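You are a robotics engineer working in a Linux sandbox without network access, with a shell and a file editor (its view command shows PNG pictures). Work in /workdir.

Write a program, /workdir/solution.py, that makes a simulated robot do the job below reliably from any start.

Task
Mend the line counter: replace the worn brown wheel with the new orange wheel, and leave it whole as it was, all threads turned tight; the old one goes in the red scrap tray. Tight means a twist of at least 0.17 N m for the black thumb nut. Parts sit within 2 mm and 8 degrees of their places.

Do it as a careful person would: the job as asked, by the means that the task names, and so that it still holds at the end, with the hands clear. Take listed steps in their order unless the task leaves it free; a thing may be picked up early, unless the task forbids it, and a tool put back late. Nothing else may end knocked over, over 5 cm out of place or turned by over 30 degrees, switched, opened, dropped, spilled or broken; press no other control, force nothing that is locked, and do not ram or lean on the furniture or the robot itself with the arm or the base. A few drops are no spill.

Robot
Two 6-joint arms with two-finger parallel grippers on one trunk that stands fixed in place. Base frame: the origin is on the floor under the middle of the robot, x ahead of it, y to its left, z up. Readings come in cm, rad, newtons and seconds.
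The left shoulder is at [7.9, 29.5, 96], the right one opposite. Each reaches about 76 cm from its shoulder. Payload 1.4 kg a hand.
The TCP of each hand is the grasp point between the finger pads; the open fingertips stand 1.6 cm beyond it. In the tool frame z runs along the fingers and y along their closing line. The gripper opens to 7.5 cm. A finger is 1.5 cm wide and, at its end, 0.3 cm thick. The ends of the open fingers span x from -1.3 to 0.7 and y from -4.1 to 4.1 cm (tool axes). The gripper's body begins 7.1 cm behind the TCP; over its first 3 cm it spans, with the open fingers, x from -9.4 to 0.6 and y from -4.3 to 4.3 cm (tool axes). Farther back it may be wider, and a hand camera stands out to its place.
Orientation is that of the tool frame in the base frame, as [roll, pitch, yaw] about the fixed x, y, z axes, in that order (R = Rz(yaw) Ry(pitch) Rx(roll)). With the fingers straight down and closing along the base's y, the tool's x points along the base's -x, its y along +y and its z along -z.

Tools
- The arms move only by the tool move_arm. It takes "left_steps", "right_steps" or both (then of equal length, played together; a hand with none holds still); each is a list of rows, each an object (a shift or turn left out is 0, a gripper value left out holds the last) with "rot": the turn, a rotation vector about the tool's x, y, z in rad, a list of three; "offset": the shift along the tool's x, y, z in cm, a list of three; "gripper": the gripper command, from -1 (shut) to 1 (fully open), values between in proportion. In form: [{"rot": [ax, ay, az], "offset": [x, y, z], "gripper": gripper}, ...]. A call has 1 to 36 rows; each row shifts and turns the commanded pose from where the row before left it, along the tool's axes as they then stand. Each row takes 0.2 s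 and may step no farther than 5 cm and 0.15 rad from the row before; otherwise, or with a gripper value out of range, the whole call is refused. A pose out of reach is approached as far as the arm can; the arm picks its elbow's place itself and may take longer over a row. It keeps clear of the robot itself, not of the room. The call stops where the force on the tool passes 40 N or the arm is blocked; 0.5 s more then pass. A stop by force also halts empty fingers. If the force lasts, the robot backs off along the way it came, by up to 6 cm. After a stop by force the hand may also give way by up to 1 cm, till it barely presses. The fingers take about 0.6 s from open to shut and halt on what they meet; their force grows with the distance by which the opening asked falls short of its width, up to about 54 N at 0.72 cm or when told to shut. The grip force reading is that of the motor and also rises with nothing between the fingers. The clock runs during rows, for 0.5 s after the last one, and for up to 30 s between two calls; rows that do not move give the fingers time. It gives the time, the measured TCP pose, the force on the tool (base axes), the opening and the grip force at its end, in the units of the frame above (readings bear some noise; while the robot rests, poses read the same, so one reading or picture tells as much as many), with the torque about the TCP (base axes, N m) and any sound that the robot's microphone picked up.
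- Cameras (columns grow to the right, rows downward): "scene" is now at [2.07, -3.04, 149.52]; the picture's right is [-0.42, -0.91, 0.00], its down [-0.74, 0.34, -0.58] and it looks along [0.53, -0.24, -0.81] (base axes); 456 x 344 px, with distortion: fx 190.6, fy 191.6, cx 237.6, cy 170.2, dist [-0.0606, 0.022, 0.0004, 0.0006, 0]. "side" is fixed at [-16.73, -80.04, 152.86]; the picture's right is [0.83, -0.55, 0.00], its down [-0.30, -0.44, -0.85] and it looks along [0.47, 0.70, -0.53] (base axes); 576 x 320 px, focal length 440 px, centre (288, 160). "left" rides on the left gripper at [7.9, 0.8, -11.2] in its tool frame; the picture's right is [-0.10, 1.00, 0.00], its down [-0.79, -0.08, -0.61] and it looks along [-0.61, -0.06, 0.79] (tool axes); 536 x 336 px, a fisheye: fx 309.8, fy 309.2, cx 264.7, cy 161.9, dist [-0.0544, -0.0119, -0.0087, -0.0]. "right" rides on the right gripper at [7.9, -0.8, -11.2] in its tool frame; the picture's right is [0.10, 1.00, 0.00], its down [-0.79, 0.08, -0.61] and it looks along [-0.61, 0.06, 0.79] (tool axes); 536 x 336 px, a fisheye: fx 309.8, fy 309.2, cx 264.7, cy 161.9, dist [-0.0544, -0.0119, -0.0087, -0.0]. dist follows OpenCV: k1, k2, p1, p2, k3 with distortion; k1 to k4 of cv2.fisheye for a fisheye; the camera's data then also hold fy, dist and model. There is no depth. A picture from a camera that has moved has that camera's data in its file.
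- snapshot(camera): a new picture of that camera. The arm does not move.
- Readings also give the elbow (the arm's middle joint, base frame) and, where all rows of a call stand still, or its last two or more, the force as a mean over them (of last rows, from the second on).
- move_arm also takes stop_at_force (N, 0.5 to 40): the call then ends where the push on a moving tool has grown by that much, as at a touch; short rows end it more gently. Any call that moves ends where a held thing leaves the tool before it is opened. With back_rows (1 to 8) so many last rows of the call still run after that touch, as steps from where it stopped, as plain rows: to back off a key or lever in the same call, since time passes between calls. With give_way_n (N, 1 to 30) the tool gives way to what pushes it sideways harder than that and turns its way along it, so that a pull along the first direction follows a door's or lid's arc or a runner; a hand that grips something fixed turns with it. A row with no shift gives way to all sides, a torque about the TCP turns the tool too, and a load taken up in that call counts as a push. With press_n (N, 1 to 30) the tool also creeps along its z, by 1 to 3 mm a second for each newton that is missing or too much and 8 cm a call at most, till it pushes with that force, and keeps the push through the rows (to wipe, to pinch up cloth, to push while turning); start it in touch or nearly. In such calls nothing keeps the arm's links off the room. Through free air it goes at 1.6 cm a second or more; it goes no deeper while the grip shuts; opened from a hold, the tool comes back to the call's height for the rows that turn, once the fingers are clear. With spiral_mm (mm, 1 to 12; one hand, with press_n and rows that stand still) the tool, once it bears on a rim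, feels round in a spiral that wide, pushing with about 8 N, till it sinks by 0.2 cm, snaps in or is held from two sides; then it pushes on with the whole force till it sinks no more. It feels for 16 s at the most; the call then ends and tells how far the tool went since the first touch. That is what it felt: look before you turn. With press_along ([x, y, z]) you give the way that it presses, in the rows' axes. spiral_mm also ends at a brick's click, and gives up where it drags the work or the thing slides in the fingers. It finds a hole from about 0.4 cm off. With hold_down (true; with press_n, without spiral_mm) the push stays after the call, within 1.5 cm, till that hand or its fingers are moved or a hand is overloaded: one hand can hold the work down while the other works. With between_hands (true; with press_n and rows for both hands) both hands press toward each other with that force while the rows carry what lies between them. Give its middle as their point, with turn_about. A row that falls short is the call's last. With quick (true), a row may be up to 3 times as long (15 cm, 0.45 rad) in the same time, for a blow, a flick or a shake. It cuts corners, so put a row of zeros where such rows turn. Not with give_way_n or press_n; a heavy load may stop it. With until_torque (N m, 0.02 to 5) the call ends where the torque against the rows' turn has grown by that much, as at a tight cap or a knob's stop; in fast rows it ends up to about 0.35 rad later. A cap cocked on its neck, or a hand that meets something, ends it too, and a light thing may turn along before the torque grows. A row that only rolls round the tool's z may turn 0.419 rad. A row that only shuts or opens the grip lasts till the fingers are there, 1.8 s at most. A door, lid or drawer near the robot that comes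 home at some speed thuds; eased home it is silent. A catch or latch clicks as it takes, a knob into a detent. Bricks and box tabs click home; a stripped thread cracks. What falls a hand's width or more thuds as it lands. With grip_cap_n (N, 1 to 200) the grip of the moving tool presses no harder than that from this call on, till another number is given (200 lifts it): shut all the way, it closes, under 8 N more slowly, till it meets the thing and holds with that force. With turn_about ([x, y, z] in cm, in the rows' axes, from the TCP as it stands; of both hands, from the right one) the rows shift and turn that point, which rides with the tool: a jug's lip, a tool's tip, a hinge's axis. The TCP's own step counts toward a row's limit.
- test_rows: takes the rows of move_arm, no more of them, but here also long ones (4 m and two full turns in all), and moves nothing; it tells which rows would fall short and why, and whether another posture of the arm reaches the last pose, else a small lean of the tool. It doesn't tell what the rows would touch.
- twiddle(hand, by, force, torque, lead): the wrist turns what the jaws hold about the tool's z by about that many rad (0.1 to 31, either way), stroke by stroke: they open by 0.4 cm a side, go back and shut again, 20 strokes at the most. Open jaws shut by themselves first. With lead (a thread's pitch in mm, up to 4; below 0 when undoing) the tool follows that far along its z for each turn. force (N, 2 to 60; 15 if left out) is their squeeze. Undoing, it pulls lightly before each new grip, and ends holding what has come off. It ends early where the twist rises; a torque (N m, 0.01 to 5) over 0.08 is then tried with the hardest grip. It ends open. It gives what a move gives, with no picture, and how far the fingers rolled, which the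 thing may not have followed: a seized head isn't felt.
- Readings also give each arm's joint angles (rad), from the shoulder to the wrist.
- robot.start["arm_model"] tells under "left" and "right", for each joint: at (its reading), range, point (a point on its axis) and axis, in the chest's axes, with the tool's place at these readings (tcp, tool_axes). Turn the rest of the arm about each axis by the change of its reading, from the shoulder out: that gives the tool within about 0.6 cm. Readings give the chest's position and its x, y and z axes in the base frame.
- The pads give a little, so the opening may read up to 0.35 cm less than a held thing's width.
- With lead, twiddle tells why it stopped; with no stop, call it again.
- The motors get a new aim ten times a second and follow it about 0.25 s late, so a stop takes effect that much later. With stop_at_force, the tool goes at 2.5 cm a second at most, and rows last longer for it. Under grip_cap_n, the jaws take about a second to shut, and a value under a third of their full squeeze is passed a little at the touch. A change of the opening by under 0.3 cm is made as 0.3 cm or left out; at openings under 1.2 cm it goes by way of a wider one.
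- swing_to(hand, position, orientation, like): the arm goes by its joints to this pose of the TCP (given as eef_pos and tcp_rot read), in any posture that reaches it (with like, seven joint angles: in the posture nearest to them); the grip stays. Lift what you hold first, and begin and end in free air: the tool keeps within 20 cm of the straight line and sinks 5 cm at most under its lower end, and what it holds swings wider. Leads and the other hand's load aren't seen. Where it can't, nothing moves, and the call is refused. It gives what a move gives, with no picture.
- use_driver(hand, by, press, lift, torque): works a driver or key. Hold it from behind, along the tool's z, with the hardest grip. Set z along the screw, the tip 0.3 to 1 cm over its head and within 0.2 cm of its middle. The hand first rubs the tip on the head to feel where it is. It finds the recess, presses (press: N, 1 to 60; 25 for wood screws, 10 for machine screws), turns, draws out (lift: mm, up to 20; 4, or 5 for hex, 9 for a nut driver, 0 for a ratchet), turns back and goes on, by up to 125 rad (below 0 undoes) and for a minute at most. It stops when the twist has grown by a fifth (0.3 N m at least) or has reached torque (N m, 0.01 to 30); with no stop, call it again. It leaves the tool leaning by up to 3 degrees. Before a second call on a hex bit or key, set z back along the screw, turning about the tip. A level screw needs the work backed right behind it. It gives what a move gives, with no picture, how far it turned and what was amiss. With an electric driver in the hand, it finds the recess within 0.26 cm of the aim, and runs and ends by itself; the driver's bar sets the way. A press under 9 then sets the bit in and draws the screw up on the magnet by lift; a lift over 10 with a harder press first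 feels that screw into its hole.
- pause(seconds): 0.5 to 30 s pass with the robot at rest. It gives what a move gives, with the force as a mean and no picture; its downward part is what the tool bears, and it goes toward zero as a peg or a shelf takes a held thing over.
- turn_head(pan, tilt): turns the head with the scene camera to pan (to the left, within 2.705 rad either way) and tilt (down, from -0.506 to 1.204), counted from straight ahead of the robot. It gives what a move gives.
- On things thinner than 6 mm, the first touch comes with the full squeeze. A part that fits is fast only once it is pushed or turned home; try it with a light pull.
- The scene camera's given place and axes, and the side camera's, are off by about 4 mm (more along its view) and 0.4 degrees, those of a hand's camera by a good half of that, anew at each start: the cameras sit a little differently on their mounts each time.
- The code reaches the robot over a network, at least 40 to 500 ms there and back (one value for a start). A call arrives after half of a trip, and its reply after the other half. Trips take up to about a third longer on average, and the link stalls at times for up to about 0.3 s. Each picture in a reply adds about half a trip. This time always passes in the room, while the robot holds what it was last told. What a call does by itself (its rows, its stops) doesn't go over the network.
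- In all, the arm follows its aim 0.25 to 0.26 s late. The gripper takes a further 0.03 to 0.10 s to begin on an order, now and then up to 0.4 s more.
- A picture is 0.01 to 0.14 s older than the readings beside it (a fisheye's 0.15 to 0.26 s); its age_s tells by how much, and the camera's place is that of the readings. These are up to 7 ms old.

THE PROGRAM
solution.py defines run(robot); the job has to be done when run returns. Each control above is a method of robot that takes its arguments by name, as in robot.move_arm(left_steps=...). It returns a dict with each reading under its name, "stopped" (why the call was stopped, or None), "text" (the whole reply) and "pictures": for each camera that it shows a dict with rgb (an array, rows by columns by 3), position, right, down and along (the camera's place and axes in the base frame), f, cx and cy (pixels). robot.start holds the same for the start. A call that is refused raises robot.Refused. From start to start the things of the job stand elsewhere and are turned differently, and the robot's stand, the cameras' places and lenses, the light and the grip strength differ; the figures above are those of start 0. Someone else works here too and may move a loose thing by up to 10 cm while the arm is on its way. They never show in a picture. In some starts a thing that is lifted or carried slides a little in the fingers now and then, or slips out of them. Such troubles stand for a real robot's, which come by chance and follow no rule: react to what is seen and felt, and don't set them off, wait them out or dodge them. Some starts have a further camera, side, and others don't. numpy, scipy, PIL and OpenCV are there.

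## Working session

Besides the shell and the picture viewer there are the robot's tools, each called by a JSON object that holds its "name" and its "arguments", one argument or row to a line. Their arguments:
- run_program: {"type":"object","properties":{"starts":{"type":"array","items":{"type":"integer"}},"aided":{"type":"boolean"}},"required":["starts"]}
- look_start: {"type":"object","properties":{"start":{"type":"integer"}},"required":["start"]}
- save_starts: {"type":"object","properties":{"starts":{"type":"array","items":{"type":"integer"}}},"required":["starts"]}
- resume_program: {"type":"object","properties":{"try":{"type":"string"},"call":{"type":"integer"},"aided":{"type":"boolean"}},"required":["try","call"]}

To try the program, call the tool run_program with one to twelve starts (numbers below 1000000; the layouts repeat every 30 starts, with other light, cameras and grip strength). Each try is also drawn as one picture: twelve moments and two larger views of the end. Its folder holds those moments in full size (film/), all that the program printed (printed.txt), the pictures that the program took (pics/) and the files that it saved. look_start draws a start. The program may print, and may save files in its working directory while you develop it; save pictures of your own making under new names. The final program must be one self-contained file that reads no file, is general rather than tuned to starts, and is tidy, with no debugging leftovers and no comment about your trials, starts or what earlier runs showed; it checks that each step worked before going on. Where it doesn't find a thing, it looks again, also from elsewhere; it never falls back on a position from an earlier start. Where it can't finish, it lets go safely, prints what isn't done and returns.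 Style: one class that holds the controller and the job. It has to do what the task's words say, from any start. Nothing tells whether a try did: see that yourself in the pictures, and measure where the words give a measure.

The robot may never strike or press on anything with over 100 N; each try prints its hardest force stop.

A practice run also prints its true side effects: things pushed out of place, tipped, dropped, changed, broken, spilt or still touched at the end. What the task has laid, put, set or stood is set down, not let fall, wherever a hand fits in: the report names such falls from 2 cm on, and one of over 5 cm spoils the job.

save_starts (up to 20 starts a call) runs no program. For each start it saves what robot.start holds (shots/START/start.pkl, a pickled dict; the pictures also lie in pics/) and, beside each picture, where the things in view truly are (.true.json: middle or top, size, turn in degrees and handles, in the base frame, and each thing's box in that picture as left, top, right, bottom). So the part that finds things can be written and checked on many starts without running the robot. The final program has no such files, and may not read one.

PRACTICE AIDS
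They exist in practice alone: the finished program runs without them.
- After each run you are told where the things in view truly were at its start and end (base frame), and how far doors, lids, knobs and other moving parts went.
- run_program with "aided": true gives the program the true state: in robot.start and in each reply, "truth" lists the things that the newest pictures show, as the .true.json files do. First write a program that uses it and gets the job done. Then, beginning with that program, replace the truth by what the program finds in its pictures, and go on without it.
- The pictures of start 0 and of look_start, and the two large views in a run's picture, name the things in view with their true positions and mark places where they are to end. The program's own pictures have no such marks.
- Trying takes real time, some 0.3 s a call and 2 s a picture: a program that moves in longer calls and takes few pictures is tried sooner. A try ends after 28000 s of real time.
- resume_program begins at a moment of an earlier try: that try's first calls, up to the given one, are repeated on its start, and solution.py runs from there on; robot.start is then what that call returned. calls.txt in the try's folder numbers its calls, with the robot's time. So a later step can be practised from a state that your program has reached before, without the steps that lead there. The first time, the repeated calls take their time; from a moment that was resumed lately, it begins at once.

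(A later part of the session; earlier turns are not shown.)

```bash
cd /workdir; ls; ls runs | tail -15; cat dev/build.sh; wc -l dev/lib.py dev/job.py; awk 'length>120' dev/lib.py dev/job.py
```

```text
dev
pics
runs
shots
show_truth.py
solution.py
start0
026_start103
026_start104
026_start105
026_start106
026_start107
026_start108
026_start109
026_start110
026_start111
027_start45
028_start45
029_start45
030_start37
031_start45
032_start45
#!/bin/bash
# build.sh final | dev | resume RUN CALL [EXP.py]
cd /workdir
cat dev/lib.py dev/job.py > solution.py
[ "$1" = final ] && exit
cat dev/harness.py >> solution.py
if [ "$1" = resume ]; then
python3 -c "
import pickle,base64
print('BLOB =',repr(base64.b64encode(pickle.load(open('runs/$2/log.pkl','rb'))[2][$3]).decode()))" >> solution.py
[ -n "$4" ] && cat $4 >> solution.py
fi
python3 -c "import ast;ast.parse(open('solution.py').read())"
  383 dev/lib.py
  994 dev/job.py
 1377 total
```

```bash
cd /workdir; cat dev/lib.py
```

```text
"""Replaces the worn wheel of a line counter.

The head camera maps the table. The hand cameras then fit a model of the counter and its parts to
the edges in their pictures, which tells where the hands truly are and how a part sits in the fingers.

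Lengths are in cm and angles in rad. Poses are 4 x 4 matrices and, unless they are called "read",
lie in the counter's frame: origin on the table under the axle, x away from the robot, y along the bridge.
"""
from contextlib import suppress
from functools import lru_cache
from itertools import islice, product, takewhile
from types import SimpleNamespace

import cv2
import numpy as np
from numpy.linalg import inv, norm
from scipy.spatial import ConvexHull
from scipy.spatial.transform import Rotation


# ---------------------------------------------------------------- poses and kinematics

def frame(shift=(0, 0, 0), turn=(0, 0, 0)):
    """A pose from a position and a rotation vector or matrix."""
    pose = np.eye(4)
    pose[:3, :3] = turn if np.ndim(turn) == 2 else cv2.Rodrigues(np.array(turn, float))[0]
    pose[:3, 3] = shift
    return pose


def level(point, yaw=0.0):
    return frame(point, (0, 0, yaw))


def apply(pose, points):
    return np.asarray(points, float) @ pose[:3, :3].T + pose[:3, 3]


def raised(pose, height):
    return frame((0, 0, height)) @ pose


def turn_of(pose):
    return cv2.Rodrigues(np.ascontiguousarray(pose[:3, :3]))[0][:, 0]


def twist_of(pose):
    return np.r_[pose[:3, 3], turn_of(pose)]


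def yaw_of(pose):
    """Heading of a part or of the hand, told by its y axis."""
    return np.arctan2(-pose[0, 1], pose[1, 1])


def tipped(pose):
    return pose[2, 2] < np.cos(0.14)


def wrap(angle):
    return (angle + np.pi) % (2 * np.pi) - np.pi


def line(start, end, step, turn_step):
    """Evenly spaced poses after start, up to and including end. The heading never goes round the back."""
    shift, swing = end[:3, 3] - start[:3, 3], np.array([0, 0, yaw_of(end) - yaw_of(start)])
    turn = turn_of(inv(frame(turn=swing) @ start) @ end)
    count = max(1, int(np.ceil(max(norm(shift) / step, (norm(swing) + norm(turn)) / turn_step))))
    return [frame(start[:3, 3] + shift * part, (frame(turn=swing * part) @ start @ frame(turn=turn * part))[:3, :3])
            for part in np.arange(1, count + 1) / count]


def forward(arm, joints):
    """The read pose of the tool, and the twist about the base's origin that each joint gives it."""
    pose, points, axes = np.eye(4), [], []
    for point, axis, angle in zip(arm.points, arm.axes, joints - arm.home):
        points.append(apply(pose, point))
        axes.append(pose[:3, :3] @ axis)
        link = frame(turn=axis * angle)
        link[:3, 3] = point - link[:3, :3] @ point
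        pose = pose @ link
    return pose @ arm.home_pose, np.c_[np.cross(points, axes), axes].T


def solve(arm, pose, joints):
    """The joint angles nearest to a read pose, and their least distance from a limit (negative if out of reach)."""
    scale, (low, high) = np.array([1, 1, 1, 20, 20, 20]), arm.limits
    for _ in range(25):
        reached, twists = forward(arm, joints)
        miss = np.r_[pose[:3, 3] - reached[:3, 3], turn_of(pose @ inv(reached))] * scale
        if norm(miss) < 0.002:
            return joints, min((joints - low).min(), (high - joints).min())
        slope = about(reached[:3, 3]) @ twists * scale[:, None]
        for _ in range(2):
            step = np.linalg.solve(slope.T @ slope + 0.5 * np.eye(6), slope.T @ miss)
            slope[:, np.where(step < 0, joints <= low, joints >= high)] = 0
        joints = np.clip(joints + step / max(1, np.abs(step).max() / 0.4), low, high)
    return joints, -1.0


def about(point):
    """Turns a twist about the origin into the same motion told at this point."""
    matrix = np.eye(6)
    matrix[:3, 3:] = np.cross(point, np.eye(3))
    return matrix


# ---------------------------------------------------------------- what things look like

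# Tones (see tone) relative to that of the table's wood.
PALETTE = {'wood': (0, 0, 0), 'green': (-0.18, -1.27, -0.34), 'black': (-1.15, -0.6, -0.52),
           'white': (0.4, -0.52, -0.46), 'brown': (-0.65, 0.1, -0.08), 'brass': (-0.35, 0.45, 0.95),
           'orange': (0, 0.95, 0.4), 'red': (-0.6, 2.4, -0.3), 'cloth': (0, -1.3, 0.7),
           'steel': (-0.2, -0.7, -0.42), 'bright': (0.2, -0.56, -0.49), 'finger': (-1.06, -0.46, -0.41)}
COLOURS, TONES = list(PALETTE), np.array(list(PALETTE.values()))
WOOD_TONE = np.array([4.8, 0.5, 0.47])
PLATE_TOP, TRAY_FLOOR = 1.2, 0.4
CAMERA = [(x, y, z) for x, z in ((9.9, -9.7), (6.0, -12.6), (8.0, -15.2), (11.9, -12.3)) for y in (-3.2, 3.2)]


def solid(colour, corners, fitted=True):
    """A convex body. One that is not fitted only hides what lies behind it."""
    hull = ConvexHull(corners)
    planes = hull.equations
    face, corner = np.nonzero(hull.neighbors > np.arange(len(planes))[:, None])
    faces = planes[np.c_[face, hull.neighbors[face, corner]]]
    edges = hull.points[np.c_[hull.simplices[face, (corner + 1) % 3], hull.simplices[face, (corner + 2) % 3]]]
    sharp = (faces[:, 0, :3] * faces[:, 1, :3]).sum(1) < 1 - 1e-8
    middle = hull.points.mean(0)
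    return SimpleNamespace(colour=COLOURS.index(colour), fitted=fitted, edges=edges[sharp], faces=faces[sharp],
                           planes=np.unique(planes.round(7), axis=0), middle=middle,
                           radius=norm(hull.points - middle, axis=1).max())


def rod(colour, at, radius, low, high, bevel=0.0, half=(0, 0), fitted=True):
    """An upright cylinder; with half, a block whose corners are rounded with that radius."""
    count = 32 if radius > 0.75 else 16
    angles = (np.arange(count) + 0.5) * 2 * np.pi / count
    ring = np.c_[np.cos(angles), np.sin(angles)]
    rings = [(radius, low), (radius, high - bevel), (radius - bevel, high)]
    corners = [np.c_[np.sign(ring) * half + ring * r * (1 + 3.3 / count ** 2), np.full(count, z)] for r, z in rings]
    return solid(colour, np.vstack(corners) + at, fitted)


def stand():
    """The fixed part of the counter: plate, roller, axle, screws and posts."""
    origin = np.zeros(3)
    solids = [rod('green', (0.75, 0, 0), 0.02, 0, 1.2, half=(4.8, 7.46)), rod('white', (3.67, 0, 0), 0.8, 1.85, 3.32),
              rod('steel', origin, 0.8, 1.2, 1.72, fitted=False), rod('bright', origin, 0.8, 1.72, 1.75),
              rod('steel', origin, 0.4, 1.2, 6.08, fitted=False), rod('bright', origin, 0.4, 6.08, 6.18, 0.09)]
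    solids += [rod('bright', (x, y, 0), 0.28, 1.2, 1.5, 0.05) for x, y in product((-3.17, 4.67), (-6.5, 6.5))]
    for at in (0, -5.8, 0), (0, 5.8, 0):
        solids += [rod('steel', at, 0.7, 1.2, 5.54, fitted=False), rod('bright', at, 0.7, 5.54, 5.56),
                   rod('bright', at, 0.26, 5.6, 7.52, 0.08)]
    return solids


def shape(name, at=(0, 0, 0)):
    """The solids of a loose thing that has the middle of its underside at this point."""
    if 'nut' in name:
        return [rod('black', at, 1.25, 0.42, 1.4, 0.05), rod('black', at, 0.7, 0, 0.42, fitted=False)]
    if 'wheel' in name:
        return [rod(PARTS[name].colour, at, 2.575, 0, 1.6, 0.07), rod('bright', at, 1.785, 1.59, 1.61)]
    if name == 'bridge':
        return [rod('green', at, 0.82, 0, 1, half=(0.68, 6.18)), rod('black', at, 0.15, 1, 2.8, 0.1, (1.23, 1.82)),
                rod('white', np.add(at, (0.285, 0, 0)), 0.01, 2.8, 2.81, half=(0.56, 1.52))]
    if name == 'tray':
        walls = [rod('red', np.add(at, (0, y, 0)), 0.15, 0, 3, half=(5.5, 0)) for y in (-4.85, 4.85)]
        walls += [rod('red', np.add(at, (x, 0, 0)), 0.15, 0, 3, half=(0, 4.5)) for x in (-5.85, 5.85)]
        return walls + [rod('red', at, 0.3, 0, TRAY_FLOOR, half=(5.5, 4.5))]
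    return [rod(PARTS[name].colour, at, PARTS[name].radius, 0, 1)]


def fingers(gap):
    """The fingers and the gripper's body, in the tool frame."""
    sections = [(1.69, 0.56, -0.66, 0.3, 0.01), (-0.91, 0.6, -2.83, 0.69, 0.07), (-3.91, 0.95, -4.65, 1.52, 0.07),
                (-7.1, 1.2, -6.5, 2.9, 0.07)]
    solids = [solid('finger', list(product((-9.4, 1), (-4.3, 4.3), (-6.6, -13))), False)]
    for side, index in product((-1, 1), range(3)):
        corners = [(x, side * (gap / 2 + y), z) for z, front, back, thick, inset in sections[index:index + 2]
                   for x, y in ((front, inset), (front, thick), (back, inset), (back, 0.3))]
        solids.append(solid('finger', corners, index < 2))
    return solids


@lru_cache(None)
def hand(gap):
    """The fingers, the gripper's body and the camera on its bracket, in the tool frame."""
    bracket = [(x, y, z) for x, z in ((0.6, -11), (0.6, -16), (8.0, -15.2), (6.0, -12.6)) for y in (-2, 2)]
    return fingers(gap) + [solid('finger', CAMERA, False), solid('finger', bracket, False)]


def edge_points(solids):
    """Points all along the edges of these solids."""
    edges = np.vstack([s.edges for s in solids])
    points = edges[:, :1] + (edges[:, 1:] - edges[:, :1]) * np.linspace(0, 1, 20)[:, None]
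    return np.unique((points.reshape(-1, 3) / 0.2).round(), axis=0) * 0.2


def part(colour, radius, height, hold=0.0, seat=(0, 0, 0), pin=6.2):
    """hold: height of the fingertips over its underside; pin: height of the top of its axle or stud."""
    return SimpleNamespace(colour=colour, radius=radius, height=height, hold=hold, seat=np.array(seat, float), pin=pin)


PARTS = {'left nut': part('black', 1.26, 1.4, 0.65, (0, 5.8, 6.6), 7.5),
         'right nut': part('black', 1.26, 1.4, 0.65, (0, -5.8, 6.6), 7.5),
         'bridge': part('green', 2.0, 2.8, 1.25, (0, 0, 5.6), 7.5),
         'gear': part('brass', 1.47, 1.0, 0.33, (0, 0, 4.4)),
         'spacer': part('white', 0.86, 1.0, 0.3, (0, 0, 3.4)),
         'old wheel': part('brown', 2.6, 1.6, 0.3, (0, 0, 1.8)),
         'new wheel': part('orange', 2.6, 1.6, 0.3, (0, 0, 1.8)),
         'tray': part('red', 6.0, 3.0)}


# ---------------------------------------------------------------- fitting solids to a picture

def tone(rgb):
    """Log brightness and two log colour ratios: light and colour cast only add to these."""
    log = np.log(rgb + 10)
    return np.stack([log.mean(-1), 3 * (log[..., 0] - log[..., 1]), 1.5 * (log[..., 1] - log[..., 2])], -1)


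def project(pic, points):
    """Pixels of points given in the camera's frame."""
    k = pic.dist
    off = np.hypot(points[..., 0], points[..., 1]) + 1e-9
    if pic.model == 'fisheye':
        t = np.arctan2(off, points[..., 2])
        t = t * (1 + k[0] * t ** 2 + k[1] * t ** 4 + k[2] * t ** 6 + k[3] * t ** 8)
    else:
        t = off / np.maximum(points[..., 2], 1e-3)
        t = t * (1 + k[0] * t ** 2 + k[1] * t ** 4 + k[4] * t ** 6)
    return points[..., :2] * (t / off)[..., None] * (pic.f, pic.fy) + (pic.cx, pic.cy)


def rays(pic, pixels):
    """Unit directions of a hand camera's pixels."""
    k = pic.dist
    flat = (pixels - (pic.cx, pic.cy)) / (pic.f, pic.fy)
    off = t = norm(flat, axis=-1) + 1e-9
    for _ in range(6):
        t = np.minimum(off / (1 + k[0] * t ** 2 + k[1] * t ** 4 + k[2] * t ** 6 + k[3] * t ** 8), 1.3)
    return np.concatenate([flat * (np.sin(t) / off)[..., None], np.cos(t)[..., None]], -1)


def in_view(pic, points, pixels):
    height, width = pic.rgb.shape[:2]
    inside = ((pixels > 3) & (pixels < (width - 4, height - 4))).all(-1)
    return inside & (points[..., 2] > 0.5 * norm(points, axis=-1))


def sample(image, pixels):
    pixels = pixels.astype(np.float32)
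    return cv2.remap(image, pixels[..., 0], pixels[..., 1], cv2.INTER_LINEAR, borderMode=cv2.BORDER_REPLICATE)


def cast(scene, directions):
    """Depth and index (-1 for none) of the first of the (solid, pose in the camera's frame) that each ray hits."""
    depth, which = np.full(len(directions), np.inf), np.full(len(directions), -1)
    for index, (body, pose) in enumerate(scene):
        middle = apply(pose, body.middle)
        near = np.nonzero(middle @ middle - (directions @ middle) ** 2 < body.radius ** 2)[0]
        normals = body.planes[:, :3] @ pose[:3, :3].T
        along = directions[near] @ normals.T
        reach = (normals @ pose[:3, 3] - body.planes[:, 3]) / np.where(np.abs(along) < 1e-9, 1e-9, along)
        enter = np.where(along < 0, reach, -np.inf).max(1)
        hit = (enter > 0) & (enter < np.where(along >= 0, reach, np.inf).min(1)) & (enter < depth[near])
        depth[near[hit]], which[near[hit]] = enter[hit], index
    return depth, which


def outline(pic, solids, pose, others, step=2.5):
    """The points of the solids' silhouettes that ought to show, with the step in tone across each."""
    eye, marks = inv(pose)[:, 3], []
    for index, body in enumerate(solids):
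        facing = body.faces @ eye > 0
        edges = body.edges[facing[:, 0] != facing[:, 1]]
        if not body.fitted or not len(edges):
            continue
        ends = project(pic, apply(pose, edges))
        length = norm(ends[:, 1] - ends[:, 0], axis=1) + 1e-9
        total = np.cumsum(length)
        at = np.arange(step / 2, total[-1], step)
        edge = np.searchsorted(total, at)
        along = edges[edge, 0] - edges[edge, 1]
        points = edges[edge, 1] + along * ((total[edge] - at) / length[edge])[:, None]
        marks.append(np.c_[points, along / norm(along, axis=1)[:, None], body.middle - points, np.full(len(at), index)])
    marks = np.vstack(marks)
    points, owner = marks[:, :3], marks[:, 9]
    seen = apply(pose, points)
    pixels = project(pic, seen)
    tangent, inward = (project(pic, apply(pose, points + 0.01 * marks[:, k:k + 3])) - pixels for k in (3, 6))
    normals = tangent[:, ::-1] * (1, -1) / (norm(tangent, axis=1)[:, None] + 1e-12)
    normals *= -np.sign((inward * normals).sum(1))[:, None]
    scene = [(body, pose) for body in solids] + others
    across = np.array([-1.5, -0.4, 0.4, 1.5, -4.5, 4.5])[:, None, None]
    depth, which = (a.reshape(6, -1) for a in cast(scene, rays(pic, pixels + across * normals).reshape(-1, 3)))
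    colour = np.array([body.colour for body, _ in scene] + [0])[which]
    finger = colour == COLOURS.index('finger')
    keep = (in_view(pic, seen, pixels) & (which[1] == owner) & (depth[2] > norm(seen, axis=1) - 0.3)
            & (colour[0] == colour[1]) & (colour[1] != colour[2]) & (colour[2] == colour[3])
            & (finger[1] | ~finger.any(0)))
    return SimpleNamespace(points=points[keep], pixels=pixels[keep], normals=normals[keep], share=keep.mean(),
                           steps=(TONES[colour[2]] - TONES[colour[1]])[keep])


def likeness(change, steps):
    """How much of the expected step in tone a change holds."""
    size = norm(steps, axis=-1)
    along = (change * steps).sum(-1) / size
    return np.maximum(along - 0.5 * np.sqrt(np.maximum((change ** 2).sum(-1) - along ** 2, 0)), 0) / size


def match(pic, edge, reach):
    """For each outline point: how far out along its normal the picture's edge lies, and how clear that is."""
    def profile(image, offsets):
        return sample(image, edge.pixels[:, None] + offsets[..., None] * edge.normals[:, None])

    offsets = np.arange(-reach - 1.5, reach + 1.51, 0.5)
    tones, offsets = profile(pic.tone, offsets), offsets[3:-3]
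    score = likeness(tones[:, 6:] - tones[:, :-6], edge.steps[:, None])
    rows = np.arange(len(score))
    best = (np.sqrt(score) * np.exp(-0.5 * (offsets / reach) ** 2)).argmax(1)
    for way in (1, -1) * 4:
        beside = np.clip(best + way, 0, len(offsets) - 1)
        best = np.where(score[rows, beside] > score[rows, best], beside, best)
    found, window = offsets[best], np.arange(-2, 2.01, 0.5)
    for _ in range(2):
        rgb = profile(pic.soft, found[:, None] + window)
        jump, shade = rgb[:, -1] - rgb[:, 0], rgb.mean(1) / norm(rgb.mean(1), axis=1, keepdims=True).clip(1)
        contrast = jump - 0.8 * shade * (jump * shade).sum(1, keepdims=True)
        slope = np.maximum(np.diff((rgb * contrast[:, None]).sum(2), axis=1), 0) ** 2 + 1e-9
        found = found + slope @ (window[1:] - 0.25) / slope.sum(1)
    score = score[rows, best]
    return found, np.clip(score / 0.35, 0, 1) * (score > 0.12)


def search(pic, solids, pose, others, reach, rolls=(0,), scales=(1,)):
    """Slides, rolls and scales the outline over the picture to where it matches best."""
    edge = outline(pic, solids, pose, others, step=4)
    if len(edge.points) < 6:
        return pose
    pitch = 2 if reach <= 24 else 3
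    tones = cv2.GaussianBlur(pic.tone, (0, 0), pitch / 2)
    shifts = np.array(list(product(np.arange(-reach, reach + 0.1, pitch), repeat=2)))
    middle = apply(pose, edge.points.mean(0))
    view, across, options = middle / norm(middle), pitch * edge.normals[:, None], []
    for roll, scale in product(rolls, scales):
        tried = frame(middle * (scale - 1), view * roll) @ pose
        pixels = project(pic, apply(tried, edge.points))[:, None] + shifts
        score = likeness(sample(tones, pixels + across) - sample(tones, pixels - across), edge.steps[:, None])
        score = np.minimum(score, 0.5).sum(0) * (1 - 0.15 * (shifts ** 2).sum(1) / reach ** 2)
        swing = np.cross(view, rays(pic, project(pic, middle) + shifts[score.argmax()]))
        options.append((score.max(), frame(turn=swing) @ tried))
    return max(options, key=lambda option: option[0])[1]


def fit(pic, solids, pose, others, prior, spread):
    """Refines a pose in the camera's frame; spread is the prior's doubt in each shift and turn of the body.

    Gives the pose, the share of the visible outline that matches (good), the share that is visible,
    the number of matched points and the information matrix of the match."""
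    stiffness = np.diag(1 / np.square(spread))
    for reach in 6, 4, 3, 2.5:
        edge = outline(pic, solids, pose, others)
        if len(edge.points) < 8:
            return SimpleNamespace(pose=prior, good=0.0, share=0.0, count=0, information=np.zeros((6, 6)))
        found, clear = match(pic, edge, reach)
        goal = edge.pixels + found[:, None] * edge.normals
        for cut in reach * np.array([1.5, 1, 0.7, 0.7]):
            seen = apply(pose, edge.points)
            pixels = project(pic, seen)
            miss = ((goal - pixels) * edge.normals).sum(1)
            slope = np.stack([((project(pic, seen + 0.01 * axis) - pixels) * edge.normals).sum(1) / 0.01
                              for axis in pose[:3, :3].T], 1)
            slope = np.c_[slope, np.cross(edge.points, slope)]
            weight = clear * np.maximum(1 - (miss / cut) ** 2, 0) ** 2
            information = slope.T @ (slope * weight[:, None])
            pull = slope.T @ (weight * miss) - stiffness @ twist_of(inv(prior) @ pose)
            pose = pose @ frame(*np.split(np.linalg.solve(information + stiffness, pull), 2))
    matched = (clear > 0) & (np.abs(miss) < 1.3)
    return SimpleNamespace(pose=pose, good=matched.mean(), share=edge.share, count=matched.sum(),
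                           information=information)
```

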